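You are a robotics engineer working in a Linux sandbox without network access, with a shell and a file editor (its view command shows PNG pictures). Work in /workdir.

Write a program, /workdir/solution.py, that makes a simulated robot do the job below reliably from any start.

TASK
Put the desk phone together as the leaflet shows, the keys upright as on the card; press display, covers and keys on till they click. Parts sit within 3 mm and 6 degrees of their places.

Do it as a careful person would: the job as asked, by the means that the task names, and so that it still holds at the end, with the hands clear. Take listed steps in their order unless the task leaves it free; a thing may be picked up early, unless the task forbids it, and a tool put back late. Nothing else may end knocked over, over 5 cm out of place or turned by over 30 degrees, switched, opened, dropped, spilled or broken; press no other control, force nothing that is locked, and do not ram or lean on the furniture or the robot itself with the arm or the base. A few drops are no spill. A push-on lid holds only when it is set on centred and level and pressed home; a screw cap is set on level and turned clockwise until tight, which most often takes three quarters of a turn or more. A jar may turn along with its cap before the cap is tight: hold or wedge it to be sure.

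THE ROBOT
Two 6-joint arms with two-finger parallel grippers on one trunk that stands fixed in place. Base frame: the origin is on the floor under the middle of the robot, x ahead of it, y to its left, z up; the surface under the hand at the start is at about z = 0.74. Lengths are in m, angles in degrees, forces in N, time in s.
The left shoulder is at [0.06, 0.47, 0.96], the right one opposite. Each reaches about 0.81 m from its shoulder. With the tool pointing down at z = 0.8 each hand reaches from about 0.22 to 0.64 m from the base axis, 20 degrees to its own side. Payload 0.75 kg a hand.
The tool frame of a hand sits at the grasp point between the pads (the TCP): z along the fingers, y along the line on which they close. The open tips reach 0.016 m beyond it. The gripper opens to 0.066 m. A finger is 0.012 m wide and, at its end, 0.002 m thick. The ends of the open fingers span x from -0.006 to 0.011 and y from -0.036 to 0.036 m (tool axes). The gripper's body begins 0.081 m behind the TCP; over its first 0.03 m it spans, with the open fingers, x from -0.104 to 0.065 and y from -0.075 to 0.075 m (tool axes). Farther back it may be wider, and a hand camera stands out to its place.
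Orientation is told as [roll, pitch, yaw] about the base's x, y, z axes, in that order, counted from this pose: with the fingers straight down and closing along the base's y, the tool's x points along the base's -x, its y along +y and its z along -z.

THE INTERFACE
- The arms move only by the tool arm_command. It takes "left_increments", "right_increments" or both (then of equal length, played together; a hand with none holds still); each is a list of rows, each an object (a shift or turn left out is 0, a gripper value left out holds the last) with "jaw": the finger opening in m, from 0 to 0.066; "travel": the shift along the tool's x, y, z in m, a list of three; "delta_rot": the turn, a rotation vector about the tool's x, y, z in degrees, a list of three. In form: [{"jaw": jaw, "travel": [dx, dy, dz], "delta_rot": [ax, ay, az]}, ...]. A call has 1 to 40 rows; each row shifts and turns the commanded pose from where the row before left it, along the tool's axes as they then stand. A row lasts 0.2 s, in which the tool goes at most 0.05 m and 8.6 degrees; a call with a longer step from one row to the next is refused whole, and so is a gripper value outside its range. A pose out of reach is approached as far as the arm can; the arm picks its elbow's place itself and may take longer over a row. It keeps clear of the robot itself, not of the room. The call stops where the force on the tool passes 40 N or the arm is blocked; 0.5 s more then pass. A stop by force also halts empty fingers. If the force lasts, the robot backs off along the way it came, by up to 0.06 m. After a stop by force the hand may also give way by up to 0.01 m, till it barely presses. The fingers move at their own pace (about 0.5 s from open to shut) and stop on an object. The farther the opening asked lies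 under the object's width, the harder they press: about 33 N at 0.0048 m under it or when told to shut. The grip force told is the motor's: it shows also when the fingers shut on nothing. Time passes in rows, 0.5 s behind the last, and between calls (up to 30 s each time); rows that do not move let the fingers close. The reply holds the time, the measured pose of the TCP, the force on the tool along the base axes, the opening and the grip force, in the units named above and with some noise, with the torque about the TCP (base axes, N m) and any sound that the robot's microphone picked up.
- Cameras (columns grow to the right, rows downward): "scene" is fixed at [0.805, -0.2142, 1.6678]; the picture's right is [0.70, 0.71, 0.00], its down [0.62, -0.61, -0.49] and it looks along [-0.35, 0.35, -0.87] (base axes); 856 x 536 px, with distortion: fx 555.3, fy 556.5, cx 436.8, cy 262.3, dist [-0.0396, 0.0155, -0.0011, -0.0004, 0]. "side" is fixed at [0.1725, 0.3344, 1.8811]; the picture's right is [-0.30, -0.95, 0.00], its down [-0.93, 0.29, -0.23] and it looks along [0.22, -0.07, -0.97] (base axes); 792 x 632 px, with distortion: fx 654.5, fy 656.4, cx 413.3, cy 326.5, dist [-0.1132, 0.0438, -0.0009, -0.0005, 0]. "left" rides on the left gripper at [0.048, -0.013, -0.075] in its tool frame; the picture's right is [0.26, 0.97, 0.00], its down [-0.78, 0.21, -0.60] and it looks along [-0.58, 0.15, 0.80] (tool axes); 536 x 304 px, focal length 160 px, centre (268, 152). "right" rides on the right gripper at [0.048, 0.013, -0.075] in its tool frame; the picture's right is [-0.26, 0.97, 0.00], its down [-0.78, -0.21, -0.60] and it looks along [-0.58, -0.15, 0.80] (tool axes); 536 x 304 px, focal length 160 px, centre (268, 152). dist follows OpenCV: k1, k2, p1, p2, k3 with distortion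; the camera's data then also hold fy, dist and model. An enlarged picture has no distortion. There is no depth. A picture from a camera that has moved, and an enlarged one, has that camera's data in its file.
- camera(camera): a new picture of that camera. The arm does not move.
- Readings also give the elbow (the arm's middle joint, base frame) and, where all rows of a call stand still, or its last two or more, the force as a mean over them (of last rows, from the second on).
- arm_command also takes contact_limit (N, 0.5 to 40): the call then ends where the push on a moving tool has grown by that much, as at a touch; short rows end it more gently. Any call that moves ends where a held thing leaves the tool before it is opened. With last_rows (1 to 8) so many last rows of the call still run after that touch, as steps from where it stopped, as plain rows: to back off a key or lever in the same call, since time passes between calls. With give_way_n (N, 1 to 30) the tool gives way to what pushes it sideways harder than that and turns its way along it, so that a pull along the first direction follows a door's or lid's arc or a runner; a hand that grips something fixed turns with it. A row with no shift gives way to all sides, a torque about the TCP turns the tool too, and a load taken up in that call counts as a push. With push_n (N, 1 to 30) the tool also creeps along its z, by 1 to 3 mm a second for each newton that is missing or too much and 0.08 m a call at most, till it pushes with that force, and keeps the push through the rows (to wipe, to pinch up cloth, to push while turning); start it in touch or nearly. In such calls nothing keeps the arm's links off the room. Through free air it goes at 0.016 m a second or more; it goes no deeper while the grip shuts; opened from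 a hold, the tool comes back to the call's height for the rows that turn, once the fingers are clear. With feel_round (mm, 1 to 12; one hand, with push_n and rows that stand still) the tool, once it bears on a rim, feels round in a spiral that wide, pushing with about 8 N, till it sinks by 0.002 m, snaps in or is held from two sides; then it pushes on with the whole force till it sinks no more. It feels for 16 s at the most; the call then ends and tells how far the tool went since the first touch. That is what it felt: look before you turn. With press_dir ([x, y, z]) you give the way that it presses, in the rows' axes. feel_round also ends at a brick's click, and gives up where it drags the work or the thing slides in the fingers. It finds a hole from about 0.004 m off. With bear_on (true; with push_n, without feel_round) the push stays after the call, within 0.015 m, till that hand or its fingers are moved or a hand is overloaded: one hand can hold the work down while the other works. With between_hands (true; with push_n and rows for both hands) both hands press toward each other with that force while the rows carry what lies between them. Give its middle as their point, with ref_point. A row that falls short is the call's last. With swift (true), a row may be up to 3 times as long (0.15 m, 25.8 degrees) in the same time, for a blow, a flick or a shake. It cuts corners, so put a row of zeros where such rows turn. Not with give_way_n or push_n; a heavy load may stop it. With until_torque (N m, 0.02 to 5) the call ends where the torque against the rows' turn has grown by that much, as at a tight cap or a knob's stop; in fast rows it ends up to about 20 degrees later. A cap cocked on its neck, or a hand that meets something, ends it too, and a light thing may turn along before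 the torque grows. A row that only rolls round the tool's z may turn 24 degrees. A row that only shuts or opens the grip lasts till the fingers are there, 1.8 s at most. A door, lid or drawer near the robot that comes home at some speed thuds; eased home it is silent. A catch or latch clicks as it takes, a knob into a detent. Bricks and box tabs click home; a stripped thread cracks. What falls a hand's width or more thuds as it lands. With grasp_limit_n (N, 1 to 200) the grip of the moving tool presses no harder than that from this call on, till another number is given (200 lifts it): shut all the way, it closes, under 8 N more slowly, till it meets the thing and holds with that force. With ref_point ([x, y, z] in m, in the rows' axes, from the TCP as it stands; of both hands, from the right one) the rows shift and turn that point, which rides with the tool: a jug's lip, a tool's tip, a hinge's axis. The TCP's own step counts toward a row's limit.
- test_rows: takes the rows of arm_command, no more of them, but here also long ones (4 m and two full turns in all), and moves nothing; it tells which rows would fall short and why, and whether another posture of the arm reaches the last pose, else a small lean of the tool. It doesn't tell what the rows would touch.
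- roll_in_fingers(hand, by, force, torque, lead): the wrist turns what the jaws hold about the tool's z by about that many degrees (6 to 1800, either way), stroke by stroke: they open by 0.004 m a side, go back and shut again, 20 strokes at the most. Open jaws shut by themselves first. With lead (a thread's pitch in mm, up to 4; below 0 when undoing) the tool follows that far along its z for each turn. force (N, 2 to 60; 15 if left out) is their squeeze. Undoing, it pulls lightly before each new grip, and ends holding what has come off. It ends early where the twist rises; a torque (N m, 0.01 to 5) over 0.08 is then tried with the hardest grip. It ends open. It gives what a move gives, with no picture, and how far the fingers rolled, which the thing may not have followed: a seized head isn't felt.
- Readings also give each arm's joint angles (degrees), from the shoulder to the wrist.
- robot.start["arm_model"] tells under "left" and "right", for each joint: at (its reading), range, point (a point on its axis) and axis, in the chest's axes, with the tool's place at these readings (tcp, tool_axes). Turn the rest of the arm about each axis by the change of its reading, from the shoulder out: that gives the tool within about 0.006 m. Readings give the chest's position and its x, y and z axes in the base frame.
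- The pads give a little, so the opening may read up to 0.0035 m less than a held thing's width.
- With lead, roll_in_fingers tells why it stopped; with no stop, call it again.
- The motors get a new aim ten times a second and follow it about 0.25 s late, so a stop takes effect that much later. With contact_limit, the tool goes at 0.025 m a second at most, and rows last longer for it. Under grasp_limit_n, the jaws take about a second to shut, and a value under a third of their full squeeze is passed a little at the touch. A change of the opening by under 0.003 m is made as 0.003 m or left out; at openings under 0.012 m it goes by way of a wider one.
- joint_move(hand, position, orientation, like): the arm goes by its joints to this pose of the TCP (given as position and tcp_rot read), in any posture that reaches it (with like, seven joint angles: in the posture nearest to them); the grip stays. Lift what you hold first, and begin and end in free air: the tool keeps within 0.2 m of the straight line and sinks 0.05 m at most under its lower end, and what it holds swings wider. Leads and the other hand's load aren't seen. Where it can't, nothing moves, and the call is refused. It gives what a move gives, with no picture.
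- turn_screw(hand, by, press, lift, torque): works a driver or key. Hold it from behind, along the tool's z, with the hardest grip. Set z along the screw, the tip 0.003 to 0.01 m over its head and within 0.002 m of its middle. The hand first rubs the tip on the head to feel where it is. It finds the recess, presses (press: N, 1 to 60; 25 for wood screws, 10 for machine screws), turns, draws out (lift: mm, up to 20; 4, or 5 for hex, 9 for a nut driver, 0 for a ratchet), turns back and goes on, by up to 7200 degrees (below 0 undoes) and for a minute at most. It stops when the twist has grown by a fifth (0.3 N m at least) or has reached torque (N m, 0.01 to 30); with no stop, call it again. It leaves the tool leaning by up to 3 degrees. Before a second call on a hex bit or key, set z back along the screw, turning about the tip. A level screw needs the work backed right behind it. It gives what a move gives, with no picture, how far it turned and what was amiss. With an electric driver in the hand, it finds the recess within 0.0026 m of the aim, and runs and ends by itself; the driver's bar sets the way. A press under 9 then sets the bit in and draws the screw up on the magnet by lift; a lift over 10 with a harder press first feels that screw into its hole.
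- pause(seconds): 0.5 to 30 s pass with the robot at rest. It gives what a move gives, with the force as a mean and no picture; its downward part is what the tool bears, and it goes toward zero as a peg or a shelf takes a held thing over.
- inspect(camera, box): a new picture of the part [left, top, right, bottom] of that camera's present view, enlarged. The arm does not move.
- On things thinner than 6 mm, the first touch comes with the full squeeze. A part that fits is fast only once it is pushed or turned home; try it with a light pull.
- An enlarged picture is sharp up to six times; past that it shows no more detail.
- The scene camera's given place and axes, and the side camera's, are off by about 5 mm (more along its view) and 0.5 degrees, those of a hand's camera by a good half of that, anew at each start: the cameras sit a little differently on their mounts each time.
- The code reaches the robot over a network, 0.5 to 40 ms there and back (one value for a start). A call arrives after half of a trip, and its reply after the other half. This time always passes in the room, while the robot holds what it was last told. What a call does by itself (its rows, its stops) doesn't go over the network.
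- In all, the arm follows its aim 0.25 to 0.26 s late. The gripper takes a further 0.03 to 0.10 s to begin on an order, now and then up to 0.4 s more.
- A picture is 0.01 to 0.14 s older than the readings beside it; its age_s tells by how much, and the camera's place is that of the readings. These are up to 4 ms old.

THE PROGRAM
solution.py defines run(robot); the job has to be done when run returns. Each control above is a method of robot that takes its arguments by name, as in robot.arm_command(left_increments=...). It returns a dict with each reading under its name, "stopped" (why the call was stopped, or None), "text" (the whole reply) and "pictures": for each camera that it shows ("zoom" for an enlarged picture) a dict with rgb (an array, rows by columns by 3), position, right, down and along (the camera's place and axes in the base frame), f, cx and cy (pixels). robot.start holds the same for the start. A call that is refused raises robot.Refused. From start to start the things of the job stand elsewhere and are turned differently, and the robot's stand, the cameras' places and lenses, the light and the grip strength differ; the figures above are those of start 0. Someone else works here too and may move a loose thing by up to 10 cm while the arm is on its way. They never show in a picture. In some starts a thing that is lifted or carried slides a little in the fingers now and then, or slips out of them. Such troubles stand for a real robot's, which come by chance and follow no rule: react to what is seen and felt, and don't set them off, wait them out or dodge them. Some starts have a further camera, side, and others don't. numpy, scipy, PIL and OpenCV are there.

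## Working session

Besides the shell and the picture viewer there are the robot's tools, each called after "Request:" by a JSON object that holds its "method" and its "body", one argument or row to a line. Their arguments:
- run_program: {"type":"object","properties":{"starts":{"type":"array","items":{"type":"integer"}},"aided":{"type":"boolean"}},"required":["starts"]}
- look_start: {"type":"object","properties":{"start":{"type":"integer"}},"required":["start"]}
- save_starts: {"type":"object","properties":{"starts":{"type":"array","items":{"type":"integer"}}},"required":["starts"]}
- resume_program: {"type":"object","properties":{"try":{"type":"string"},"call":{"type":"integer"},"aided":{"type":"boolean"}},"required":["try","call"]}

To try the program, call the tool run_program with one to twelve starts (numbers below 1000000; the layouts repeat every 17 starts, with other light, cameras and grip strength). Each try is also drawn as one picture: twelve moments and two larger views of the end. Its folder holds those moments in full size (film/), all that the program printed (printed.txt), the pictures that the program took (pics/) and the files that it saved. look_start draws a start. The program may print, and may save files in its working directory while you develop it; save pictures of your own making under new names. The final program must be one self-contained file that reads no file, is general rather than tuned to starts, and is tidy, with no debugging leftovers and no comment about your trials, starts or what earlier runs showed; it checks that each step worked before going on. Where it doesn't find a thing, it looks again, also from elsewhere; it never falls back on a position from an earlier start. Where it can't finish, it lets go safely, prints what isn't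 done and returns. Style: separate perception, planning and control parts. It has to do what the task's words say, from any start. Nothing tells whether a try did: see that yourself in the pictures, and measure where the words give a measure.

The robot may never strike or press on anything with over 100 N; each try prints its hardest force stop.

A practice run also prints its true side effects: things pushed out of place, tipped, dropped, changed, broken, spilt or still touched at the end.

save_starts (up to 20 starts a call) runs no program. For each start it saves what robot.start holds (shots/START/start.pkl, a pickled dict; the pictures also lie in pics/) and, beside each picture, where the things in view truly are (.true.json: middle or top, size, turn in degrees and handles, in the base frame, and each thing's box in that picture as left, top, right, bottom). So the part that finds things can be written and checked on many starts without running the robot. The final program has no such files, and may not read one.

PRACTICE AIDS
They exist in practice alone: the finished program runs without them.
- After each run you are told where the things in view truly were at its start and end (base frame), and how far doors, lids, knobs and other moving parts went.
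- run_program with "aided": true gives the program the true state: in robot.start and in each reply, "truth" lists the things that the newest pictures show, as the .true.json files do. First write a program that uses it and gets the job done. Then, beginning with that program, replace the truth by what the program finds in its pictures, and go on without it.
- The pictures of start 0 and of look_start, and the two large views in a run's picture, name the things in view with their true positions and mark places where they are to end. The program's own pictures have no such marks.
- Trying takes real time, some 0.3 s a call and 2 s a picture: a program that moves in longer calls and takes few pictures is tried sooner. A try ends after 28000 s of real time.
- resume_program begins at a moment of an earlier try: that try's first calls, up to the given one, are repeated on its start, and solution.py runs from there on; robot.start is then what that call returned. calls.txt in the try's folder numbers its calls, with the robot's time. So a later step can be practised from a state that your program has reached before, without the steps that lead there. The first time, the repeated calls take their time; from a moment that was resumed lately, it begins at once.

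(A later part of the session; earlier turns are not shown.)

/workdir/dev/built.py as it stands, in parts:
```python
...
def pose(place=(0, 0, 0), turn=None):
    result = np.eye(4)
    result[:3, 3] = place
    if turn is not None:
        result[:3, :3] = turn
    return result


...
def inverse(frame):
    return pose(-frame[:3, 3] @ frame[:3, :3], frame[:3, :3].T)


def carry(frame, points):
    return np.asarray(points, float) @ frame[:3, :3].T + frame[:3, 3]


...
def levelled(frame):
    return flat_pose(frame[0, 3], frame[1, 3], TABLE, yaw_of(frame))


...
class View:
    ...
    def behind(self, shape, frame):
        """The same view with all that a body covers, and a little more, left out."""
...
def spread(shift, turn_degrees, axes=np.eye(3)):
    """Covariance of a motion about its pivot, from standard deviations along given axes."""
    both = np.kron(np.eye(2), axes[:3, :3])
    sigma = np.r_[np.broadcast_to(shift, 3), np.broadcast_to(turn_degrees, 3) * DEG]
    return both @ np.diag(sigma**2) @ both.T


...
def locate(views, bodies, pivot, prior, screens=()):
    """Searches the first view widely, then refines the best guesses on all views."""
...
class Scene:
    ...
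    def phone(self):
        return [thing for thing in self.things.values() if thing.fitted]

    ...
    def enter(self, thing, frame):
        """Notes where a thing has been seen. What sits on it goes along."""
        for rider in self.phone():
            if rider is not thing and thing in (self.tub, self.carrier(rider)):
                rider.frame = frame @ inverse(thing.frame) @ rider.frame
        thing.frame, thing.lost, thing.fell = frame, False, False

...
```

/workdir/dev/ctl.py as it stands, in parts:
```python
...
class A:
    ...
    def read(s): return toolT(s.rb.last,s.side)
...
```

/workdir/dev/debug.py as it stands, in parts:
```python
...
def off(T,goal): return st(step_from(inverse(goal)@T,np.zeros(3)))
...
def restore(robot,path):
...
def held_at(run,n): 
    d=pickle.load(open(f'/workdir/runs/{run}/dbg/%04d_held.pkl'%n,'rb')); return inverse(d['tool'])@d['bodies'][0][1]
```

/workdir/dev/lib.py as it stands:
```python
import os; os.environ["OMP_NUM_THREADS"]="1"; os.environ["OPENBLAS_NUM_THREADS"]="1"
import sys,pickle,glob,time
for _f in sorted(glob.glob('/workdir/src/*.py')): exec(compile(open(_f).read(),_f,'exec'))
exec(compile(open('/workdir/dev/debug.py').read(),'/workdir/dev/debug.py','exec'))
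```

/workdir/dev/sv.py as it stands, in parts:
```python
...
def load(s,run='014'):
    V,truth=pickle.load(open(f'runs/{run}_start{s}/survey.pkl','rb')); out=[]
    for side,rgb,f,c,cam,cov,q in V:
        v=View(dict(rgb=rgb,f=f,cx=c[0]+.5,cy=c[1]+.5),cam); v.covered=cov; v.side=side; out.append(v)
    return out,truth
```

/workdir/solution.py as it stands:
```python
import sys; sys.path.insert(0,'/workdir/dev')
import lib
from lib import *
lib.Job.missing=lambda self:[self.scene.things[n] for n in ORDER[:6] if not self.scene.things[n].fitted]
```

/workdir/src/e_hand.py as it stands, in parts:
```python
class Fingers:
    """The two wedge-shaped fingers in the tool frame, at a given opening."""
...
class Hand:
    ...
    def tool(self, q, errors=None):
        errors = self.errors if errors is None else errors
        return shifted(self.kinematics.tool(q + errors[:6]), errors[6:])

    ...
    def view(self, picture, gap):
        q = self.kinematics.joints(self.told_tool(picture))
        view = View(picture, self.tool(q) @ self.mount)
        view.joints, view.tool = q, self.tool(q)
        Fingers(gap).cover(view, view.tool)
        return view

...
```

```bash
cd /workdir; cp dev/built_v1.py solution.py; ls -v runs/051_start114/pics | grep png | sed -n '95,400p' | tr '\n' ' '; cat runs/051_start114/pics/$(ls -v runs/051_start114/pics | grep json | sed -n 150p); sed -n '/PLAN keypad/,$p' runs/052_start114/log.txt | cut -c1-190
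```

```text
309_zoom.png 326_zoom.png 329_zoom.png 331_zoom.png 345_zoom.png 354_zoom.png 356_zoom.png 363_zoom.png 364_zoom.png 368_zoom.png 379_zoom.png 383_zoom.png 389_zoom.png 390_zoom.png 392_zoom.png 400_zoom.png 403_zoom.png 411_zoom.png 412_zoom.png 415_zoom.png 427_zoom.png 430_zoom.png 433_zoom.png 435_zoom.png 440_zoom.png 441_zoom.png 444_zoom.png 451_zoom.png 454_zoom.png 460_zoom.png 461_zoom.png 464_zoom.png 474_zoom.png 477_zoom.png 481_zoom.png 485_zoom.png 486_zoom.png 489_zoom.png 497_zoom.png 499_zoom.png 506_zoom.png 507_zoom.png 510_zoom.png 521_zoom.png 524_zoom.png 531_zoom.png 532_zoom.png 535_zoom.png 545_zoom.png 548_zoom.png 554_zoom.png 555_zoom.png 558_zoom.png 569_zoom.png 572_zoom.png 578_zoom.png 579_zoom.png 589_zoom.png 591_zoom.png 593_zoom.png 595_zoom.png 599_zoom.png 601_zoom.png 603_zoom.png 605_zoom.png 607_zoom.png 609_zoom.png 621_zoom.png 623_zoom.png 625_zoom.png 627_zoom.png 631_zoom.png 633_zoom.png 635_zoom.png 637_zoom.png 639_zoom.png 641_zoom.png 648_zoom.png 649_zoom.png 653_zoom.png 664_zoom.png 667_zoom.png 670_zoom.png 672_zoom.png 676_zoom.png 677_zoom.png 680_zoom.png 691_zoom.png 694_zoom.png 700_zoom.png 701_zoom.png 704_zoom.png 714_zoom.png 717_zoom.png 720_zoom.png 722_zoom.png 727_zoom.png 728_zoom.png 731_zoom.png 737_zoom.png 740_zoom.png 743_zoom.png 745_zoom.png 749_zoom.png 750_zoom.png 752_zoom.png 760_zoom.png 762_zoom.png 770_zoom.png 771_zoom.png 774_zoom.png 784_zoom.png 787_zoom.png 790_zoom.png 792_zoom.png 796_zoom.png 797_zoom.png 800_zoom.png 810_zoom.png 813_zoom.png 819_zoom.png 820_zoom.png 822_zoom.png 830_zoom.png 832_zoom.png 840_zoom.png 841_zoom.png 844_zoom.png 854_zoom.png 857_zoom.png 860_zoom.png 862_zoom.png 866_zoom.png 867_zoom.png 870_zoom.png 880_zoom.png 884_zoom.png 890_zoom.png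 891_zoom.png 894_zoom.png 904_zoom.png 907_zoom.png 913_zoom.png 914_zoom.png 916_zoom.png 924_zoom.png 926_zoom.png {"position": [0.4823, 0.1859, 0.8849], "right": [-0.2754, 0.9605, 0.0393], "down": [0.5959, 0.1385, 0.791], "along": [0.7543, 0.2412, -0.6106], "f": 159.9, "cx": 268.0, "cy": 152.0, "age_s": 0.038}287 PLAN keypad cover left [504. 481.] cost 16.7 w20.6 lean 0 at [627. 526.] yaw -1
289 lying keypad cover 0.86 [0.7 -0.1 -0.3|-0.3 0.2 -0.0]
289     reverse 0.48
291 lying keypad cover 0.86 [-0.3 0.1 -0.5|0.0 0.0 0.0]
294 grip keypad cover open 38.6 [ 0.1 -0.5 -0.7] [ 0.   0.1 -0.2] gap 19.8
297 held keypad cover 0.85 [0.0 -0.2 0.3|0.1 -0.2 0.1]
299 set down left 2.0 [0.6 1.1 0.0|0.1 -0.0 -0.1]
303 PLAN keypad cover left home cost 5.5 w48 lean 0 at [503. 481.] yaw 30
305 lying keypad cover 0.84 [0.7 1.0 -0.2|0.0 0.2 -0.1]
305     reverse 0.46
307 lying keypad cover 0.84 [-0.1 -0.1 -0.1|-0.0 0.1 0.0]
311 grip keypad cover open 66 [-1.  -0.5 -1. ] [ 0.   0.1 -0.1] gap 47.3
314 held keypad cover 0.8 [0.3 -0.2 0.2|-0.3 0.1 0.2]
315 phone 0.81 344 [-1.5 0.8 0.7|-0.4 0.1 0.1]
315     group tub 0.83 165 [-0.0 0.0 0.0|-0.0 0.0 0.0]
315     group board 0.81 181 [-0.0 -0.0 0.0|-0.0 0.0 -0.0]
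315     play [0.6 0.6 0.0|0.0 -0.0 0.0]
315     can seat: deeper 1.2 clear 2.2
317   near [-0.7 -0.7 12.5|-0.1 0.1 -0.1]
318 held keypad cover 0.84 [-0.2 -0.1 0.1|-0.1 -0.0 -0.0]
318 phone 0.84 175 [-0.1 0.0 1.1|-0.2 0.1 0.1]
318     group tub 0.8 8 [-0.2 -0.0 -0.0|-0.0 0.0 0.1]
318     group board 0.85 165 [0.0 0.0 0.0|-0.0 -0.0 -0.0]
318     play [0.6 0.4 0.0|-0.0 0.0 -0.0]
321   lined up [-0.5 -0.4 10.1|-0.3 0.2 0.1]
322     down [-0.4 -0.1 9.3|-0.3 0.1 0.1]
325 held keypad cover 0.84 [-0.4 0.1 2.5|0.4 1.8 0.0]
325   sunk [-0.6 -0.9 10.4|-0.1 1.8 -0.0] height 10.4 TRUE [28.  -0.5] yaw 0 tilt 2 z [27. 45.]
325   feel
328 held keypad cover 0.85 [0.1 0.2 1.9|3.4 0.5 0.4]
328   sunk [0.1 -12.0 6.1|1.4 3.6 -1.6] height 10.0 TRUE [ 31.7 -10.1] yaw 0 tilt 4 z [19. 46.]
334 held keypad cover 0.84 [0.1 -0.1 0.0|-0.1 -0.0 0.0]
335 phone 0.77 172 [2.4 -3.5 1.3|-0.2 0.1 -1.5]
335     group tub 0.7 19 [-0.3 1.4 -0.0|0.0 0.0 0.3]
335     group board 0.85 155 [0.0 -0.0 0.0|-0.0 -0.0 -0.0]
335     play [-0.9 0.2 0.0|-0.0 0.0 -0.3]
335     can seat: deeper 3.8 clear 0.7
337   near [-0.6 0.3 12.1|0.2 -0.1 -0.4]
338 held keypad cover 0.86 [-0.1 0.1 0.0|0.4 -0.1 0.0]
338 phone 0.83 156 [-0.3 0.1 1.0|-0.3 0.2 0.1]
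338     group tub 0.75 6 [-0.3 -0.0 -0.0|-0.0 0.0 0.0]
338     group board 0.84 149 [0.0 0.0 0.0|-0.0 -0.0 0.0]
338     play [-0.9 -0.1 0.0|-0.0 0.0 -0.3]
343   lined up [0.1 -0.5 8.9|0.3 -0.1 0.1]
344     down [-0.4 -2.1 8.5|-0.3 0.0 -0.1]
345     down [0.4 -0.1 5.0|-0.2 0.0 -0.2]
346     down [-0.4 -0.9 2.9|-0.3 0.1 -0.4]
347     down [-0.7 -1.1 1.2|-0.1 0.0 -0.6]
350 held keypad cover 0.86 [-0.1 0.1 0.1|-0.3 -0.1 -0.1]
350   sunk [-0.9 -1.3 1.2|-0.8 0.0 -0.7] height 1.2 TRUE [28.  -0.5] yaw 0 tilt 0 z [20. 35.]
357 phone 0.81 505 [1.0 -0.5 1.0|-0.4 -0.1 -0.7]
357     group tub 0.83 210 [-0.2 -0.1 0.0|-0.0 0.0 0.0]
357     group board 0.84 298 [0.0 0.1 -0.0|0.0 -0.0 0.5]
357     play [-0.7 -0.4 -0.0|-0.0 -0.0 0.1]
357 SEAT keypad cover 0.85 [-0.5 -0.1 1.1|0.0 -0.4 0.2] TRUE [29.  -0.5] yaw 0 tilt 0 z [20. 33.]
359 phone 0.84 641 [0.0 0.4 0.9|-0.3 -0.0 0.0]
359     group tub 0.83 152 [0.0 -0.1 -0.0|0.0 0.0 0.0]
359     group board 0.84 489 [-0.0 0.0 -0.0|-0.0 -0.0 -0.0]
359     play [-0.5 -0.3 0.0|-0.0 0.0 0.1]
363   fingertips left [-0.1 -0.5 1.4|0.0 0.1 -0.2]
367   ! heard: snap
367   pushes 4 [ 3.1 -1.4 22. ] True
369 == checkpoint keypad cover t=478
```

```bash
cd /workdir; for s in 97 112; do echo == $s; sed -n '/PLAN keypad/,$p' runs/052_start$s/log.txt | grep -v "group\|play\|reverse" | cut -c1-170; done
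```

```text
== 97
299 PLAN keypad cover left [504. 481.] cost 16.9 w20.6 lean 0 at [628. 526.] yaw -1
301 lying keypad cover 0.86 [0.2 0.2 0.1|-0.4 0.1 0.0]
303 lying keypad cover 0.86 [0.1 0.1 -0.0|-0.0 -0.0 -0.0]
307 grip keypad cover open 38.6 [2.2 0.1 0.8] [-0.   0.4  0. ] gap 19.8
309   ! stopped in row 23 (left hand): the held thing left the tool; the commanded pose is now the measured one
309 TROUBLE the keypad cover has slipped out 
309 == checkpoint trouble0 t=416
319 RUM wide keypad cover [506. 480.] 45 4 views: 0.81 ev 672 at [517.2 487.4 748.6] up [-0.  0. 10.] 261629 | TRUE (([518., 485., 746.]), 0, ([ 0., 13.]))
328 RUM close None keypad cover [506. 480.] 45 4 views: 0.84 ev 664 at [517.2 487.8 749.1] up [-0.  0. 10.] [(0.84), (0.46), (0.25), (0.24)] | TRUE (([518., 485., 746.]),
328 PLAN keypad cover left home cost 5.6 w48 lean 0 at [517. 488.] yaw 31
330 lying keypad cover 0.85 [-0.1 1.3 0.6|-0.1 -0.0 -0.1]
332 lying keypad cover 0.84 [-0.1 -0.3 -0.7|-0.0 0.2 -0.1]
337 grip keypad cover open 66 [-0.6  1.1 -0.5] [-0.2  0.1 -0.2] gap 47.1
340 held keypad cover 0.79 [0.2 0.2 0.5|0.2 -0.0 0.3]
341 phone 0.78 385 [-0.9 -0.5 1.2|-0.5 -0.1 -0.0]
341     can seat: deeper 1.0 clear 2.6
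343   near [0.7 1.1 8.1|0.3 0.0 -0.1]
344 held keypad cover 0.85 [-0.2 -0.2 0.1|-0.4 -0.2 -0.0]
344 phone 0.84 148 [-0.5 0.5 1.7|-0.2 -0.1 -0.0]
350   lined up [0.9 1.4 5.0|-0.0 -0.1 -0.1]
350     down [0.9 1.4 5.0|-0.0 -0.1 -0.1]
351     down [-0.6 -1.7 1.0|-0.0 -0.0 -0.2]
354 held keypad cover 0.84 [-0.0 0.3 0.3|0.3 0.1 -0.0]
354   sunk [-0.6 -2.1 1.3|0.1 0.1 -0.5] height 1.3 TRUE [29. -0.] yaw 0 tilt 0 z [20. 34.]
361 phone 0.8 591 [1.6 -0.4 1.3|-0.4 -0.2 -0.2]
361 SEAT keypad cover 0.85 [0.5 0.1 1.7|0.3 -0.7 -0.1] TRUE [29.1  1. ] yaw 0 tilt 0 z [20. 33.]
363 phone 0.79 668 [-0.4 0.2 1.4|-0.2 -0.2 -0.1]
369   fingertips left [0.0 0.7 0.4|-0.2 0.1 -0.1]
374   ! heard: snap
374   pushes 5 [ 9.8 -3.4 20. ] True
376 == checkpoint keypad cover t=535
== 112
301 PLAN keypad cover left [402. 340.] cost 19.1 w20.6 lean 0 at [589. 372.] yaw 5
303 lying keypad cover 0.86 [0.1 -0.7 -0.6|-0.2 0.3 -0.1]
305 lying keypad cover 0.86 [0.2 0.1 -0.1|0.0 0.1 -0.0]
309 grip keypad cover open 38.6 [ 0.3 -0.3  0.4] [0.2 0.1 0. ] gap 19.7
312 held keypad cover 0.85 [0.2 0.1 0.3|-0.0 -0.1 -0.1]
314 set down left 2.3 [-2.0 -1.1 0.3|-0.1 0.4 -0.5]
318 PLAN keypad cover left home cost 9.4 w48 lean 20 at [400. 340.] yaw -120
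320 lying keypad cover 0.86 [0.4 -0.3 0.4|-0.2 -0.4 0.2]
322 lying keypad cover 0.86 [-0.1 0.1 0.1|-0.1 0.1 -0.0]
326 grip keypad cover open 66 [ 0.3 -0.6  0.4] [ 0.4  0.1 -0. ] gap 47.3
328   ! stopped in row 12 (left hand): the held thing left the tool; the commanded pose is now the measured one
328 TROUBLE the keypad cover has slipped out 
328 == checkpoint trouble0 t=418
338 RUM wide keypad cover [463. 128.] 45 4 views: 0.44 ev 51 at [441.1 182.9 780.5] up [ 3. -0.  9.] 461523 | TRUE (([436., 206., 770.]), 19, ([-1., 61.]))
352 RUM wide keypad cover [418. 137.] 75 4 views: 0.79 ev 617 at [436.8 204.2 773.3] up [ 3. -0.  9.] 447152 | TRUE (([436., 206., 770.]), 19, ([-1., 61.]))
360 RUM close None keypad cover [418. 137.] 75 4 views: 0.83 ev 696 at [435.5 204.6 773. ] up [ 3. -0.  9.] [(0.83), (0.47), (0.25), (0.22)] | TRUE (([436., 206., 770.]),
360 PLAN keypad cover left home cost 15.0 w48 lean 10 at [436. 202.] yaw -166
362 lying keypad cover 0.86 [0.0 1.0 0.4|0.1 -0.4 0.0]
364 lying keypad cover 0.86 [-0.2 -0.1 0.2|0.0 -0.0 0.0]
369 grip keypad cover open 54 [-1.1 -1.6 -0.3] [ 0.3 -0.4 -0.1] gap 47.3
372 held keypad cover 0.8 [-0.4 -1.0 0.8|0.5 0.5 0.3]
373 phone 0.82 380 [-1.3 -0.1 2.0|-0.4 -0.0 -0.1]
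373     can seat: deeper 0.3 clear 4.1
375   near [5.7 3.5 16.4|0.7 -1.0 0.0]
376 held keypad cover 0.75 [-0.2 0.0 -0.6|-0.4 0.2 -0.0]
376 phone 0.81 161 [-1.0 0.4 1.7|0.0 0.0 0.2]
382   lined up [2.6 1.6 13.2|0.0 -0.1 0.1]
383     down [0.7 0.5 5.9|-0.3 0.3 -0.2]
386 held keypad cover 0.78 [0.2 0.3 0.4|1.2 -0.2 -0.2]
386   sunk [1.0 1.6 5.9|1.4 -0.5 -0.7] height 5.9 TRUE [31.   1.6] yaw -1 tilt 1 z [23. 40.]
386   feel
387   ! stopped in row 2 (left hand): it sank and bears again, or is held from two sides; the commanded pose is now the measured one
389 held keypad cover 0.76 [0.0 -1.7 0.9|-1.3 0.8 -0.1]
389   sunk [0.1 -4.0 3.3|1.1 1.0 -1.3] height 3.4 TRUE [29.1  0. ] yaw 0 tilt 1 z [20. 37.]
396 phone 0.74 575 [-0.8 -0.7 2.1|-0.3 0.3 -0.6]
396 SEAT keypad cover 0.84 [2.4 1.4 5.5|1.2 -0.0 -0.3] TRUE [31.9  2.2] yaw 0 tilt 1 z [24. 39.]
398 phone 0.79 457 [-1.5 0.5 1.2|-0.3 0.4 -0.0]
401   fingertips left [-2.2 0.2 -4.4|0.0 -0.3 -0.2]
408   ! stopped in row 3 (left hand): the force on the tool passed its limit at 40 N (the readings are from after the stop); the commanded pose is now the measured one
408   pushes 6 [-2.4  2.3  1.3] False
414 phone 0.77 452 [0.1 0.3 1.3|-0.3 0.3 -0.0]
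418   fingertips left [-3.2 0.0 -3.8|-0.0 -0.5 -0.0]
426   pushes 8 [ 7.5 -6.2 35.5] False
430 phone 0.75 451 [0.3 0.1 1.2|-0.3 0.3 0.0]
436   fingertips left [-2.4 -0.6 -3.9|-0.1 -0.2 -0.1]
444   pushes 8 [ 1.2 -2.4 34.4] False
446 TROUBLE the keypad cover does not click in 
446 == checkpoint trouble1 t=629
446 PLAN keypad cover left home cost 11.7 w48 lean 20 at [458.  48.] yaw 176
448 lying keypad cover 0.72 [3.5 0.9 5.6|-0.9 -1.2 0.2]
450 lying keypad cover 0.85 [-0.5 -0.3 1.7|0.9 1.3 0.3]
454     again -2.5
457     again -5.4
463 grip keypad cover open 54 [-0.9  1.   0.4] [-0.1  0.1  0.1] gap 47.3
465   LIFT [2.8 1.1 17.1|-0.2 -0.1 0.4] [((0.44), '[1.8 0.1 16.6|0.2 0.3 0.5]'), ((0.37), '[-0.2 0.4 -0.7|0.3 0.4 0.2]')]
467   LIFT [3.5 2.3 30.3|0.3 -0.3 0.7] [((0.54), '[4.1 1.6 28.7|0.3 0.0 0.9]'), ((0.45), '[-0.7 1.8 -0.7|-0.2 1.2 0.4]')]
469 held keypad cover 0.76 [-0.2 -0.5 0.4|-0.0 0.1 -0.2]
470 phone 0.81 397 [1.9 -0.4 1.9|-0.7 0.0 -0.1]
470     can seat: deeper -0.3 clear 4.2
472   near [-0.2 0.1 9.7|-0.2 0.1 -0.2]
473 held keypad cover 0.76 [-0.1 -0.2 -0.1|0.3 -0.1 -0.0]
473 phone 0.82 140 [-0.9 0.4 1.6|-0.1 -0.0 -0.0]
479   lined up [-0.8 -1.0 5.8|0.0 -0.1 -0.2]
480     down [-0.9 -0.8 4.0|0.1 -0.1 -0.3]
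481     down [1.2 1.1 2.1|0.1 -0.1 0.1]
484 held keypad cover 0.76 [0.0 0.1 0.2|-0.1 -0.0 0.0]
484   sunk [1.4 1.5 2.0|0.4 -0.2 0.2] height 2.0 TRUE [29.1  0. ] yaw 0 tilt 1 z [20. 35.]
491 phone 0.73 706 [2.3 -2.1 2.3|-0.5 0.0 0.3]
491 SEAT keypad cover 0.86 [-0.5 -0.2 0.8|0.4 -0.4 -0.2] TRUE [29.1  0. ] yaw 0 tilt 0 z [20. 33.]
493 phone 0.84 406 [-2.2 1.2 1.5|-0.1 0.4 0.2]
498   fingertips left [0.1 0.7 0.2|-0.0 -0.2 0.0]
502   ! heard: snap
502   pushes 4 [ 5.7 -4.6 14.9] True
504 == checkpoint keypad cover t=689
```

```bash
cd /workdir; cat > /tmp/mont.py <<'E'
import glob,cv2,numpy as np,re,os,json,sys
run,a,b=sys.argv[1],int(sys.argv[2]),int(sys.argv[3])
fs=[f for f in sorted(glob.glob(f'runs/{run}/pics/*.png'),key=lambda f:int(os.path.basename(f).split('_')[0])) if a<=int(os.path.basename(f).split('_')[0])<=b]
ims=[]
for f in fs:
    im=cv2.resize(cv2.imread(f),(268,152),interpolation=cv2.INTER_AREA)
    cv2.putText(im,os.path.basename(f)[:-9],(2,14),0,0.5,(0,255,255),1); ims.append(im)
while len(ims)%6: ims.append(np.zeros_like(ims[0]))
cv2.imwrite('view/seq.jpg',np.vstack([np.hstack(ims[i:i+6]) for i in range(0,len(ims),6)]),[1,88])
E
python3 /tmp/mont.py 051_start114 326 560
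```

```text
(no output)
```

View /workdir/view/seq.jpg

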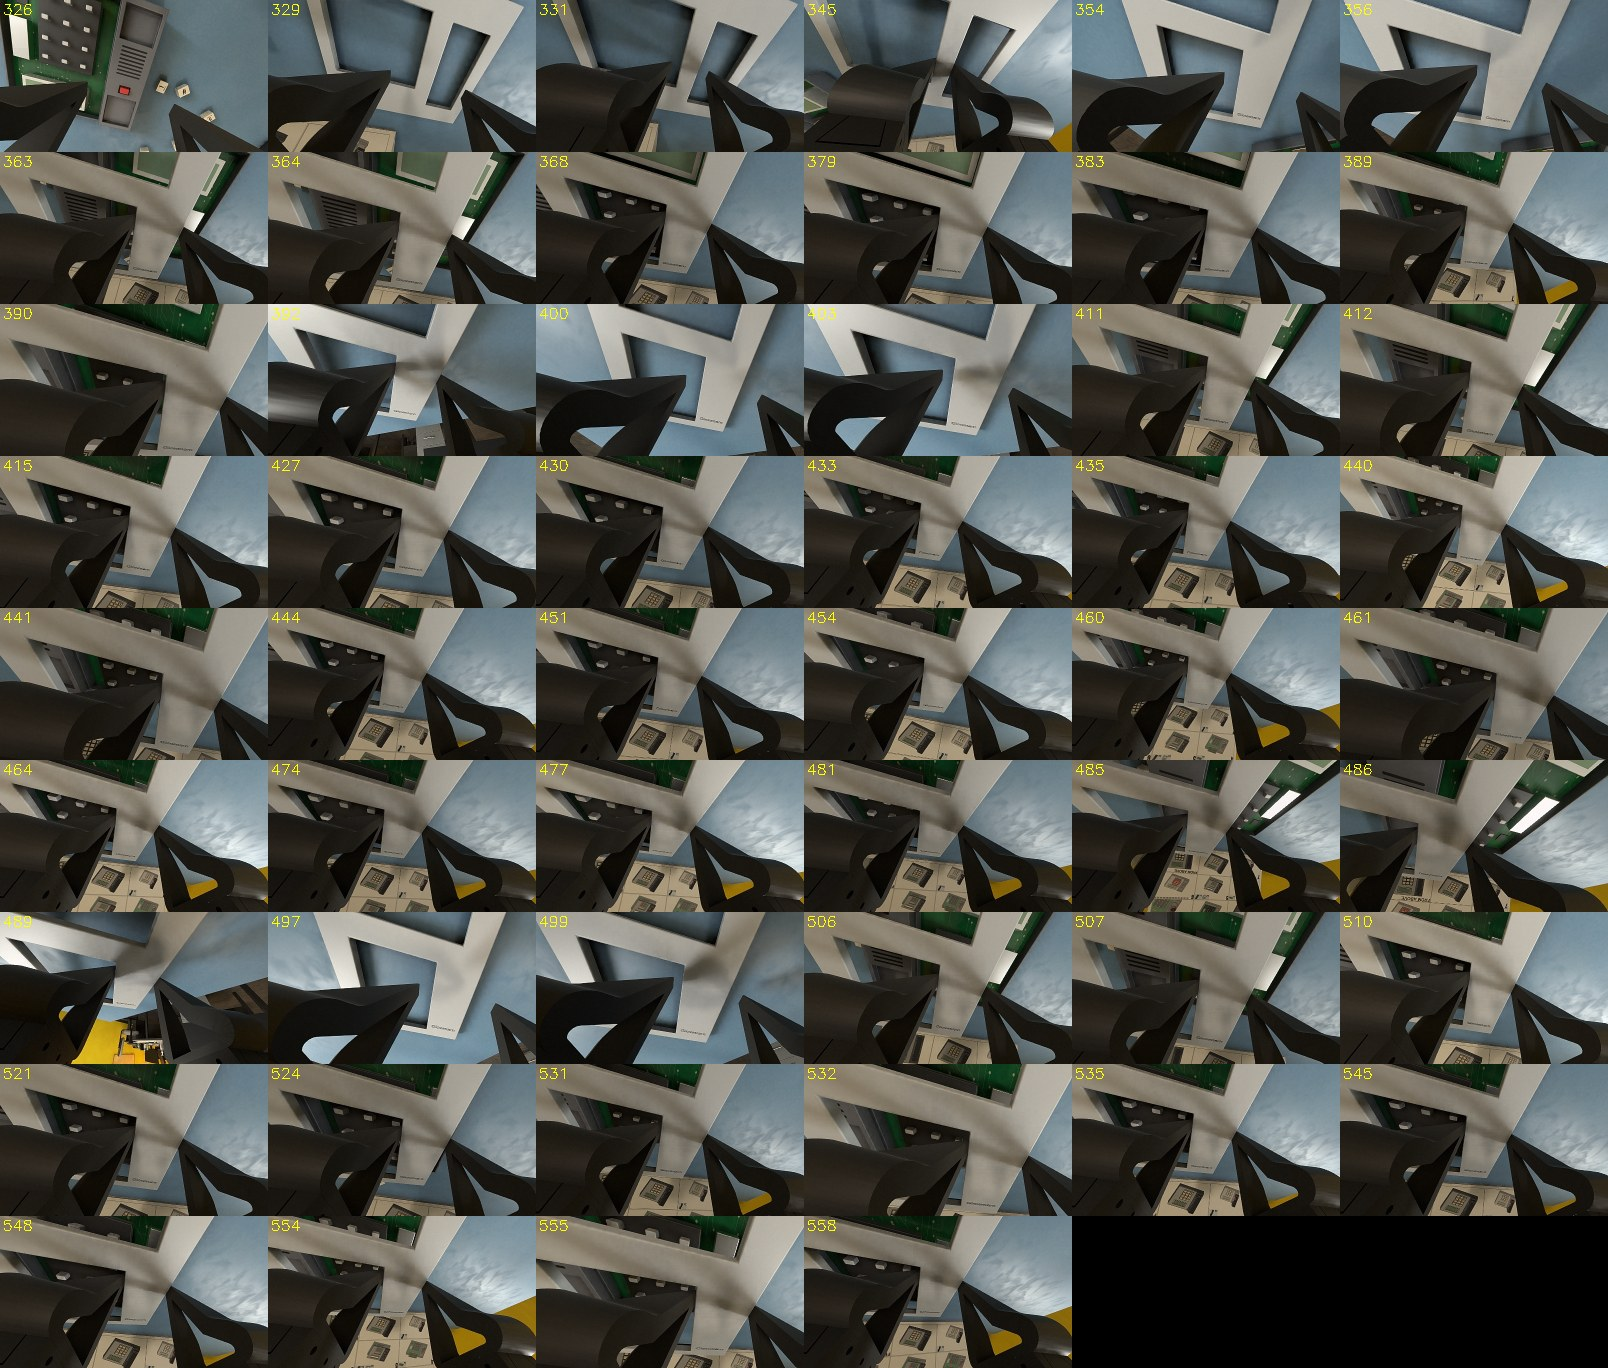

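```bash
cd /workdir; cat > dev/kc.py <<'E'
import glob,re,sys
tot=first=0
for f in sorted(sum((glob.glob(f'/workdir/runs/{p}_start*/log.txt') for p in sys.argv[1:]),[])):
    L=open(f).read().split('\n'); out=[]; on=False; n=0
    for l in L:
        if 'PLAN keypad cover' in l: on=True
        if 'checkpoint keypad cover' in l: break
        if not on: continue
        if ' near ' in l: n+=1; out.append('\n     N'+l.split('near')[1].split('|')[0])
        if ' passed ' in l: out.append(' P'+l.split('passed')[1].split('|')[0])
        if 'lined up' in l: out.append(' L'+l.split('lined up')[1].split('|')[0])
        if ' sunk ' in l: out.append(' S'+l.split('sunk')[1].split('height')[0]+l.split('TRUE')[-1].split('yaw')[0]+l.split('tilt')[-1])
        if l.endswith('feel'): out.append(' FEEL')
        if 'TROUBLE' in l: out.append(' !'+l.split('TROUBLE')[1])
    if on: tot+=1; first+=n==1; print(f.split('/')[-2],''.join(out)[5:] if n==1 else ''.join(out))
print(tot,first)
E
python3 dev/kc.py 048 049 052
```

```text
048_start60  N [4.2 4.4 13.3 L [0.9 1.5 12.3 S [0.2 0.0 1.0|-0.0 0.1 0.0]  [29.  0.]  0 z [20. 34.]
048_start61 
     N [-0.2 -1.4 11.1 L [0.7 -0.9 6.7 S [1.9 1.3 6.2|0.5 -0.5 0.2]  [32.1  2. ]  0 z [25. 39.] FEEL S [6.8 8.5 6.1|0.4 0.1 2.9]  [33.9  2.6]  1 z [24. 39.]
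     N [-0.5 1.0 11.2 L [-1.1 -1.2 5.2 S [0.1 0.2 1.5|0.1 -0.3 0.4]  [30.1  0.2]  0 z [20. 34.]
048_start62  N [1.8 0.6 15.2 L [-0.1 -0.2 9.3 S [0.3 0.4 0.9|-0.1 -0.0 0.0]  [29.1 -0. ]  0 z [20. 34.]
048_start63  N [-0.8 1.0 12.0 L [0.1 -1.4 11.1 S [0.4 -0.4 1.1|-0.2 0.1 0.0]  [29. -1.]  0 z [20. 34.]
048_start64  N [2.4 3.2 14.5 L [0.9 1.4 12.3 S [-0.4 -0.4 1.1|0.2 0.5 0.1]  [29.  -0.5]  1 z [19. 35.]
048_start65  N [0.4 0.9 12.2 L [0.6 1.1 11.9 S [0.1 0.7 1.3|0.2 0.0 0.1]  [29.  0.]  0 z [20. 33.]
048_start66  N [0.6 -3.7 10.0 L [0.1 -0.4 8.6 S [0.0 1.3 5.2|3.2 0.3 0.1]  [28.6  1.4]  3 z [19. 42.] FEEL S [-6.2 1.0 0.9|0.4 1.0 0.7]  [28.2 -0. ]  1 z [19. 34.]
048_start67  N [0.3 -0.5 10.8 L [0.3 0.4 9.1 S [0.7 1.5 1.0|0.1 0.2 0.2]  [29.1 -0. ]  0 z [20. 34.]
048_start68  N [1.2 1.6 12.8 L [0.1 0.6 9.9 S [-0.1 0.5 1.0|-0.1 0.1 -0.2]  [30.  -0.5]  0 z [20. 34.]
048_start69  N [0.6 -0.2 12.8 L [0.6 0.7 10.3 S [0.4 1.8 4.3|2.8 0.1 -0.2]  [30.  2.]  3 z [19. 42.] FEEL S [-3.5 1.6 0.6|-0.2 0.6 1.3]  [29. -0.]  1 z [20. 34.]
048_start70 
     N [0.5 -1.1 10.2 L [-0.5 -1.0 5.0 S [1.7 0.5 4.2|0.3 0.1 0.1]  [32.   2.4]  0 z [24. 38.] FEEL S [3.4 1.5 4.1|0.5 0.2 0.3]  [31.1  1.9]  0 z [23. 37.]
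     N [1.1 0.0 13.5 L [-0.6 -0.6 7.8 S [1.3 0.8 1.6|-0.6 -0.4 0.2]  [30.  -0.6]  1 z [20. 37.]
048_start71  N [-0.5 -1.2 12.5 L [-0.9 -1.3 7.4 S [0.4 -1.0 1.3|-0.6 0.7 -0.1]  [29.  -0.5]  1 z [20. 35.]
049_start72  N [-0.4 1.1 10.7 L [-0.2 0.5 7.4 S [0.4 0.1 0.8|-0.2 -0.1 -0.0]  [30. -0.]  0 z [20. 33.]
049_start73  N [0.5 -1.5 10.5 L [-0.5 -0.2 6.6 S [0.1 0.1 1.2|-0.1 0.3 0.1]  [29.1 -0. ]  1 z [20. 34.]
049_start74  N [0.8 1.5 12.4 L [0.1 0.1 8.1 S [1.7 -0.8 2.3|0.1 0.2 -0.1]  [29.  -0.5]  0 z [21. 35.]
049_start75  N [3.4 2.6 13.9 L [-0.1 -0.2 10.9 S [-0.7 0.2 1.0|0.4 0.2 0.1]  [29.   0.5]  0 z [20. 34.]
049_start76  N [4.1 3.0 14.6 L [-0.7 -0.2 9.7 S [0.2 -0.2 1.7|0.4 0.4 0.2]  [30.   0.5]  1 z [19. 35.]
049_start77  N [0.7 -1.2 10.5 L [-0.1 -0.6 7.2 S [0.1 0.8 1.4|-0.3 0.1 0.2]  [30.   0.5]  0 z [20. 34.]
049_start78 
     N [0.9 0.7 12.2 L [-0.3 0.3 8.6 S [2.3 1.9 3.0|0.1 -0.2 0.5]  [29.  1.]  1 z [21. 36.] ! the keypad cover is not in its seat 
     N [-0.9 0.3 14.2 L [-1.3 0.3 12.7 S [-2.5 1.1 11.7|0.5 0.7 0.0]  [27.   1.4]  1 z [30. 45.] FEEL S [-6.1 1.5 4.6|0.6 3.1 0.5]  [29.   0.5]  3 z [19. 41.]
     N [0.5 -0.0 10.3 L [0.6 -0.9 4.7 S [-1.2 0.9 0.8|0.4 0.3 0.1]  [29.  1.]  0 z [20. 34.]
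049_start79 
     N [0.3 -1.0 12.5 L [-0.5 -0.2 6.3 S [1.3 2.0 5.5|-0.0 -0.2 -0.1]  [30.2  1.9]  0 z [24. 38.] FEEL S [0.3 0.5 2.2|-0.1 0.7 0.3]  [29.1 -0. ]  1 z [20. 36.] ! the keypad cover does not click in 
     N [-0.5 -1.2 11.0 L [-0.1 0.1 8.6 S [1.2 0.9 1.4|0.4 0.1 0.2]  [29.1  1. ]  0 z [20. 34.]
049_start80 
     N [-0.6 -0.6 13.6 L [-0.5 -0.6 10.9 S [-1.1 -1.2 10.2|-0.1 1.9 -0.2]  [28. -1.]  2 z [26. 45.] FEEL S [-0.2 -8.8 7.2|1.5 3.6 -2.4]  [ 29.6 -11. ]  4 z [19. 47.]
     N [2.2 3.5 8.6 L [1.6 0.2 5.9 S [-0.1 -3.0 2.5|-1.6 -0.1 -0.8]  [29.   0.5]  1 z [20. 37.]
049_start81  N [0.3 -0.6 12.1 L [0.0 0.8 9.8 S [0.3 0.5 1.4|-0.2 -0.0 0.5]  [29. -0.]  0 z [20. 34.]
049_start82  N [2.7 2.1 11.7 L [1.1 0.9 12.0 S [0.8 0.9 1.6|-0.1 0.5 0.2]  [29.1  0.5]  0 z [20. 34.]
049_start83  N [1.4 -1.8 6.9 L [0.9 -1.6 3.3 S [0.5 -1.0 1.4|0.3 0.2 -0.3]  [29.2  0.1]  0 z [20. 34.]
052_start112  ! the keypad cover has slipped out 
     N [5.7 3.5 16.4 L [2.6 1.6 13.2 S [1.0 1.6 5.9|1.4 -0.5 -0.7]  [31.   1.6]  1 z [23. 40.] FEEL S [0.1 -4.0 3.3|1.1 1.0 -1.3]  [29.1  0. ]  1 z [20. 37.] P its limit at 40 N (the readings are from after the stop); the commanded pose is now the measured one ! the keypad cover does not click in 
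     N [-0.2 0.1 9.7 L [-0.8 -1.0 5.8 S [1.4 1.5 2.0|0.4 -0.2 0.2]  [29.1  0. ]  1 z [20. 35.]
052_start114 
     N [-0.7 -0.7 12.5 L [-0.5 -0.4 10.1 S [-0.6 -0.9 10.4|-0.1 1.8 -0.0]  [28.  -0.5]  2 z [27. 45.] FEEL S [0.1 -12.0 6.1|1.4 3.6 -1.6]  [ 31.7 -10.1]  4 z [19. 46.]
     N [-0.6 0.3 12.1 L [0.1 -0.5 8.9 S [-0.9 -1.3 1.2|-0.8 0.0 -0.7]  [28.  -0.5]  0 z [20. 35.]
052_start115  N [0.5 1.6 11.6 L [0.4 0.4 9.3 S [1.3 1.2 5.0|0.3 -0.1 0.3]  [31.   2.5]  0 z [24. 38.] FEEL S [-1.3 6.8 2.4|0.5 0.6 1.3]  [29. -0.]  1 z [20. 36.]
052_start87  N [4.1 4.9 15.0 L [0.7 1.8 13.2 S [0.1 2.2 5.3|1.3 0.1 -0.1]  [29.   2.5]  1 z [23. 40.] FEEL S [1.6 -0.3 1.3|0.1 0.3 -0.3]  [29.   0.5]  0 z [20. 34.]
052_start89  N [1.8 -0.6 13.4 L [0.6 -0.6 10.5 S [1.0 0.1 5.6|0.9 -0.1 -0.2]  [30. -0.]  1 z [23. 40.] FEEL S [6.0 -1.0 2.8|-0.1 0.2 -0.5]  [29. -1.]  0 z [21. 35.]
052_start97 e keypad cover has slipped out 
     N [0.7 1.1 8.1 L [0.9 1.4 5.0 S [-0.6 -2.1 1.3|0.1 0.1 -0.5]  [29. -0.]  0 z [20. 34.]
052_start99  N [0.5 -1.0 11.0 L [0.8 -0.1 7.7 S [0.7 0.7 2.1|0.8 0.1 0.3]  [29.  1.]  1 z [20. 36.]
31 24
```

```bash
cd /workdir; ls runs/052_start114/ck; sed -n 60,154p src/e_hand.py; cat runs/051_start114/pics/368_zoom.json; cat > dev/f114.py <<'E'
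from lib import *
import json
job=restore(None,'/workdir/runs/052_start114/ck/cradle_cover.ck'); crew,sc=job.crew,job.scene
hand=crew.arms['left'].hand; K=PARTS['keypad cover']
held0=held_at('052_start114',314)
def pic(n):
    d=json.load(open(f'/workdir/runs/051_start114/pics/{n}_zoom.json')); d['rgb']=cv2.imread(f'/workdir/runs/051_start114/pics/{n}_zoom.png')[:,:,::-1].copy(); return d
held=held0
for n in [363,364,368,379,383,389,390,None,411,412,415,427,430,433,435,440,441,444,451,454,460,461,464,474,477,None,506,507,510,521,524,531,532,535,545,548,554,555,558,569,572]:
    if n is None: held=held0; print(); continue
    v=hand.view(pic(n),47.2); tool=v.tool
    fit=max((locate([v],[(K.shape,tool@held)],carry(tool,Fingers.TIP),spread((s,.5,s),(1.5,2*s,1.5),tool)) for s in (1,4,8)),key=lambda f:f.support)
    held=inverse(tool)@fit.motion@tool@held
    v2=v.behind(K.shape,tool@held); seat=sc.tub.frame@pose(K.seat)
    f2=max((locate([v2],[p.body for p in sc.phone()],seat[:3,3],spread((d,d,1.2),(.4,.4,d/3))) for d in (2,6,12)),key=lambda f:f.support)
    if f2.support>.6: sc.enter(sc.tub,levelled(f2.motion@sc.tub.frame))
    print(n,'held %.2f'%fit.support,off(held,held0),'phone %.2f'%f2.support,'rel',off(tool@held,f2.motion@seat),sc.tub.frame[:2,3])
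E
cd dev; python3 f114.py
```

```text
board.ck
cradle_cover.ck
display.ck
keypad_cover.ck
map.pk
plunger.ck
speaker.ck
survey.ck
        return shifted(self.kinematics.tool(q + errors[:6]), errors[6:])

    def joints(self, tool):
        return self.kinematics.joints(shifted(tool, -self.errors[6:]), Kinematics.STRETCH) - self.errors[:6]

    def slopes(self, q, point):
        """How a point that rides on the tool shifts, and how the tool turns, with each joint."""
        tool = self.tool(q)
        return np.array([step_from(self.tool(q + nudge) @ inverse(tool), carry(tool, point))
                         for nudge in 1e-5 * np.eye(6)]).T / 1e-5

    def room(self, tool):
        """How far the joints are from their ends at a pose, and the elbow from being straight."""
        q = self.joints(tool)
        return np.minimum(self.kinematics.room(q), q[..., 2] + self.errors[2] - 16.5 * DEG)

    def line(self, start, end, stride):
        """Joint angles along a straight way of the tool, a stride apart."""
        distance, angle = gap_between(start, end)
        turn = rot_vector(inverse(start) @ end)
        return [self.joints(pose(start[:3, 3] + s * (end - start)[:3, 3], start[:3, :3] @ rot(s * turn)))
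                for s in eased(max(distance / stride, angle / (7 * DEG)))]

    def swing(self, start, end):
        """Joint angles along a way on which all joints turn evenly."""
        tools = [self.tool(start + s * (end - start)) for s in np.linspace(0, 1, 7)]
        distance, angle = 6 * np.max([gap_between(a, b) for a, b in zip(tools, tools[1:])], 0)
        return [start + s * (end - start) for s in eased(max(distance / 42, angle / (7.5 * DEG)))]

    def aimed(self, eye, target, back):
        """The tool's pose that shows a target clear of the fingers, its camera's side to the back."""
        z = unit(np.subtract(target, eye))
        x = unit(back - z * (z @ back))
        turn = np.c_[x, np.cross(z, x), z] @ rot_y(12 * DEG)
        return pose(eye - turn @ self.mount[:3, 3], turn)

    def told_tool(self, picture):
        return camera_pose(picture) @ inverse(self.told_mount)

    def view(self, picture, gap):
        q = self.kinematics.joints(self.told_tool(picture))
        view = View(picture, self.tool(q) @ self.mount)
        view.joints, view.tool = q, self.tool(q)
        Fingers(gap).cover(view, view.tool)
        return view

    def find_mount(self, pictures, gap):
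        """Learns how the camera sits from where the fingers show in its pictures."""
        views = [View(picture, self.told_mount) for picture in pictures]
        fit = locate(views, [(Fingers(gap), np.eye(4))], self.told_mount[:3, 3], spread(3, 0.25))
        if fit.support > 0.5:
            self.mount = inverse(fit.motion) @ self.told_mount
        return fit.support > 0.5


@dataclass
class Sighting:
    """A landmark's pose in a hand's camera, and a matrix that whitens errors against it."""
    hand: Hand
    joints: np.ndarray
    seen: np.ndarray
    whiten: np.ndarray

    @classmethod
    def of(cls, hand, view, found, information):
        """The information is that of a motion about the landmark's origin, in base axes."""
        axes = np.kron(np.eye(2), found[:3, :3])
        lever = np.eye(6)
        lever[:3, 3:] = -np.cross(np.eye(3), found[:3, 3] - view.eye)
        noise = np.linalg.inv(information + 1e-9 * np.eye(6)) + lever @ spread(0.3, 0.12) @ lever.T
        whiten = np.linalg.inv(np.linalg.cholesky(axes.T @ noise @ axes))
        return cls(hand, view.joints, inverse(view.camera) @ found, whiten)

    def miss(self, errors, landmark):
        off = inverse(self.hand.tool(self.joints, errors) @ self.hand.mount @ self.seen) @ landmark
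        return self.whiten @ np.r_[off[:3, 3], cv2.Rodrigues(off[:3, :3])[0][:, 0]]


def calibrate(sightings, landmark):
    """Sets the hands' errors so that all sightings agree on one landmark that lies level."""
    hands = list({id(s.hand): s.hand for s in sightings}.values())

    def placed(x):
        return flat_pose(x[0], x[1], landmark[2, 3], x[2])

    def misses(x):
        errors = x[3:].reshape(-1, 9) * Hand.ERROR_SPREAD
        each = [s.miss(errors[hands.index(s.hand)], placed(x)) for s in sightings]
        return np.concatenate([x[3:]] + [miss / (1 + miss @ miss / 12) ** 0.25 for miss in each])

    start = np.r_[landmark[:2, 3], yaw_of(landmark), np.ravel([h.errors / Hand.ERROR_SPREAD for h in hands])]
    x = least_squares(misses, start, x_scale="jac", max_nfev=25).x
    for hand, errors in zip(hands, x[3:].reshape(-1, 9)):
        hand.errors = errors * Hand.ERROR_SPREAD
    return placed(x)
{"position": [0.5056, 0.3301, 0.8736], "right": [-0.3238, 0.9442, -0.0607], "down": [0.7633, 0.2987, 0.5728], "along": [0.559, 0.1392, -0.8174], "f": 177.8, "cx": 298.0, "cy": 169.0, "age_s": 0.028}363 held 0.79 [-0.0 -0.2 -1.0|0.1 0.4 -0.1] phone 0.81 rel [-59.2 2.3 46.5|0.2 0.0 -0.0] [551.5 261.6]
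364 held 0.79 [-0.1 -0.2 -0.9|0.1 0.5 -0.2] phone 0.80 rel [-59.3 2.1 46.6|0.2 0.2 -0.0] [551.5 261.6]
368 held 0.84 [-0.2 -0.2 -0.8|0.2 0.2 -0.1] phone 0.85 rel [-0.2 -0.4 12.5|-0.2 0.3 -0.2] [551.4 261.6]
379 held 0.84 [-0.7 -0.1 2.6|0.1 2.8 -0.2] phone 0.85 rel [-0.6 -0.5 9.1|-0.0 3.0 -0.0] [551.4 261.6]
383 held 0.85 [-0.8 0.3 7.6|3.4 4.9 -0.1] phone 0.57 rel [-1.7 -3.0 8.7|1.4 5.4 -1.0] [551.4 261.6]
389 held 0.78 [-0.6 0.1 7.2|3.5 4.8 0.1] phone 0.55 rel [4.2 5.0 46.9|0.2 0.7 0.8] [551.4 261.6]
390 held 0.80 [-0.5 0.1 7.1|3.4 5.0 0.0] phone 0.58 rel [5.1 7.0 48.4|0.0 0.9 2.0] [551.4 261.6]

411 held 0.72 [0.0 1.1 -0.6|-1.2 -0.1 -0.4] phone 0.58 rel [-58.6 -0.1 49.1|-1.3 -0.1 1.3] [551.4 261.6]
412 held 0.72 [0.0 1.1 -0.5|-1.4 0.1 -0.5] phone 0.58 rel [-58.7 -0.1 49.2|-1.5 0.2 1.2] [551.4 261.6]
415 held 0.83 [-0.1 1.7 -0.5|0.2 -0.1 -0.0] phone 0.63 rel [2.9 3.4 12.6|1.5 0.5 1.4] [559.1 254.4]
427 held 0.86 [-0.3 2.3 0.3|4.7 0.6 -0.1] phone 0.64 rel [1.4 -0.7 6.1|4.4 0.8 -0.2] [558.6 255.4]
430 held 0.86 [-0.2 2.4 1.4|6.7 0.4 -0.0] phone 0.70 rel [2.2 0.6 5.6|4.4 1.2 -1.7] [557.8 252.1]
433 held 0.86 [-0.2 2.5 1.4|6.7 0.4 0.0] phone 0.64 rel [3.0 -0.5 17.8|4.2 1.3 -2.1] [558.6 251.2]
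435 held 0.84 [-0.1 2.5 1.4|6.6 0.5 0.0] phone 0.61 rel [3.9 1.6 30.7|4.6 1.3 -2.6] [559.  250.3]
440 held 0.80 [-0.1 2.4 1.3|6.5 0.6 0.0] phone 0.70 rel [5.7 -1.2 53.3|-0.1 0.2 -0.7] [558.6 251.2]
441 held 0.78 [0.0 2.3 1.1|6.4 0.7 -0.0] phone 0.66 rel [5.9 -1.5 52.6|-0.3 0.3 -0.9] [558.4 251.1]
444 held 0.85 [-0.1 2.5 1.4|6.7 0.5 0.0] phone 0.67 rel [0.7 0.9 13.6|-0.2 -0.1 0.4] [558.1 251.3]
451 held 0.85 [-0.3 2.6 2.4|7.4 1.3 -0.1] phone 0.64 rel [0.5 -1.0 11.6|0.2 1.3 0.6] [558.  251.6]
454 held 0.85 [-0.5 3.1 3.9|11.5 2.3 -0.0] phone 0.68 rel [-2.2 -7.6 10.6|3.4 5.4 -0.9] [558.3 251.1]
460 held 0.80 [-0.3 3.0 3.9|11.3 2.4 -0.0] phone 0.64 rel [2.9 2.0 47.6|0.2 0.4 -0.0] [557.9 251.5]
461 held 0.78 [-0.3 3.0 3.8|11.3 2.5 -0.1] phone 0.61 rel [3.1 2.0 47.0|0.1 0.4 -0.5] [558.1 251.2]
464 held 0.85 [-0.4 3.1 4.0|11.4 2.3 -0.0] phone 0.65 rel [1.5 1.8 12.6|0.1 -0.1 0.2] [557.8 251.6]
474 held 0.86 [-0.5 3.3 4.5|15.4 2.5 0.2] phone 0.69 rel [0.8 -1.5 5.2|3.7 0.3 -0.2] [557.6 251.7]
477 held 0.85 [-0.5 3.2 5.4|18.1 2.7 0.4] phone 0.68 rel [0.7 -2.6 4.9|4.2 1.3 -0.9] [551.4 245.3]

506 held 0.76 [-0.0 0.8 -1.1|-0.7 0.1 -0.2] phone 0.60 rel [-60.5 -0.2 50.5|-1.5 0.1 -0.8] [551.4 245.3]
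507 held 0.75 [0.0 0.7 -1.2|-1.0 0.4 -0.2] phone 0.60 rel [-60.5 -0.2 50.5|-1.8 0.5 -0.8] [551.4 245.3]
510 held 0.83 [-0.2 1.3 -0.9|-0.2 0.1 0.1] phone 0.63 rel [0.2 1.1 12.9|0.3 0.6 -0.7] [552. 245.]
521 held 0.83 [-0.4 1.3 0.4|0.3 1.4 -0.1] phone 0.65 rel [1.0 -0.5 14.1|0.3 1.3 -0.9] [552.8 244.4]
524 held 0.85 [-0.6 1.8 4.8|5.0 4.0 0.0] phone 0.62 rel [-7.2 -0.2 10.6|3.6 5.9 -2.8] [551.5 244.8]
531 held 0.83 [-0.4 1.6 4.7|4.5 4.2 -0.1] phone 0.62 rel [2.8 1.4 48.6|0.2 1.0 -1.1] [551.7 243.9]
532 held 0.82 [-0.3 1.6 4.5|4.4 4.3 -0.1] phone 0.61 rel [2.6 1.3 47.9|0.1 0.9 -1.2] [551.7 243.9]
535 held 0.85 [-0.5 1.8 4.8|4.8 4.1 -0.0] phone 0.67 rel [0.0 0.8 13.2|-0.2 0.2 -0.2] [551.5 244.3]
545 held 0.84 [-0.7 1.8 5.5|5.2 4.7 0.0] phone 0.66 rel [0.6 -0.9 12.1|-0.1 0.8 -1.0] [551.3 244.7]
548 held 0.86 [-0.8 0.8 9.5|11.0 7.6 1.1] phone 0.60 rel [-1.0 -7.6 10.7|3.5 4.8 -2.6] [551.9 243.3]
554 held 0.82 [-0.7 0.8 9.7|10.8 8.1 1.1] phone 0.59 rel [3.2 1.1 50.4|0.0 1.1 -2.1] [551.9 243.3]
555 held 0.80 [-0.6 0.8 9.5|10.8 8.1 1.1] phone 0.59 rel [2.1 0.7 48.5|0.1 1.0 -0.8] [551.9 243.3]
558 held 0.84 [-0.8 0.9 9.9|11.0 8.0 1.1] phone 0.64 rel [1.5 3.2 11.3|0.3 0.1 -0.3] [551.3 244.1]
569 held 0.86 [-0.9 1.0 10.3|14.8 8.3 1.3] phone 0.64 rel [1.4 0.1 4.8|3.8 0.2 -1.3] [550.6 245.2]
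572 held 0.85 [-0.9 0.3 11.7|17.0 9.0 1.7] phone 0.67 rel [0.7 -2.2 5.1|4.1 1.6 -0.9] [542.1 236.7]
```

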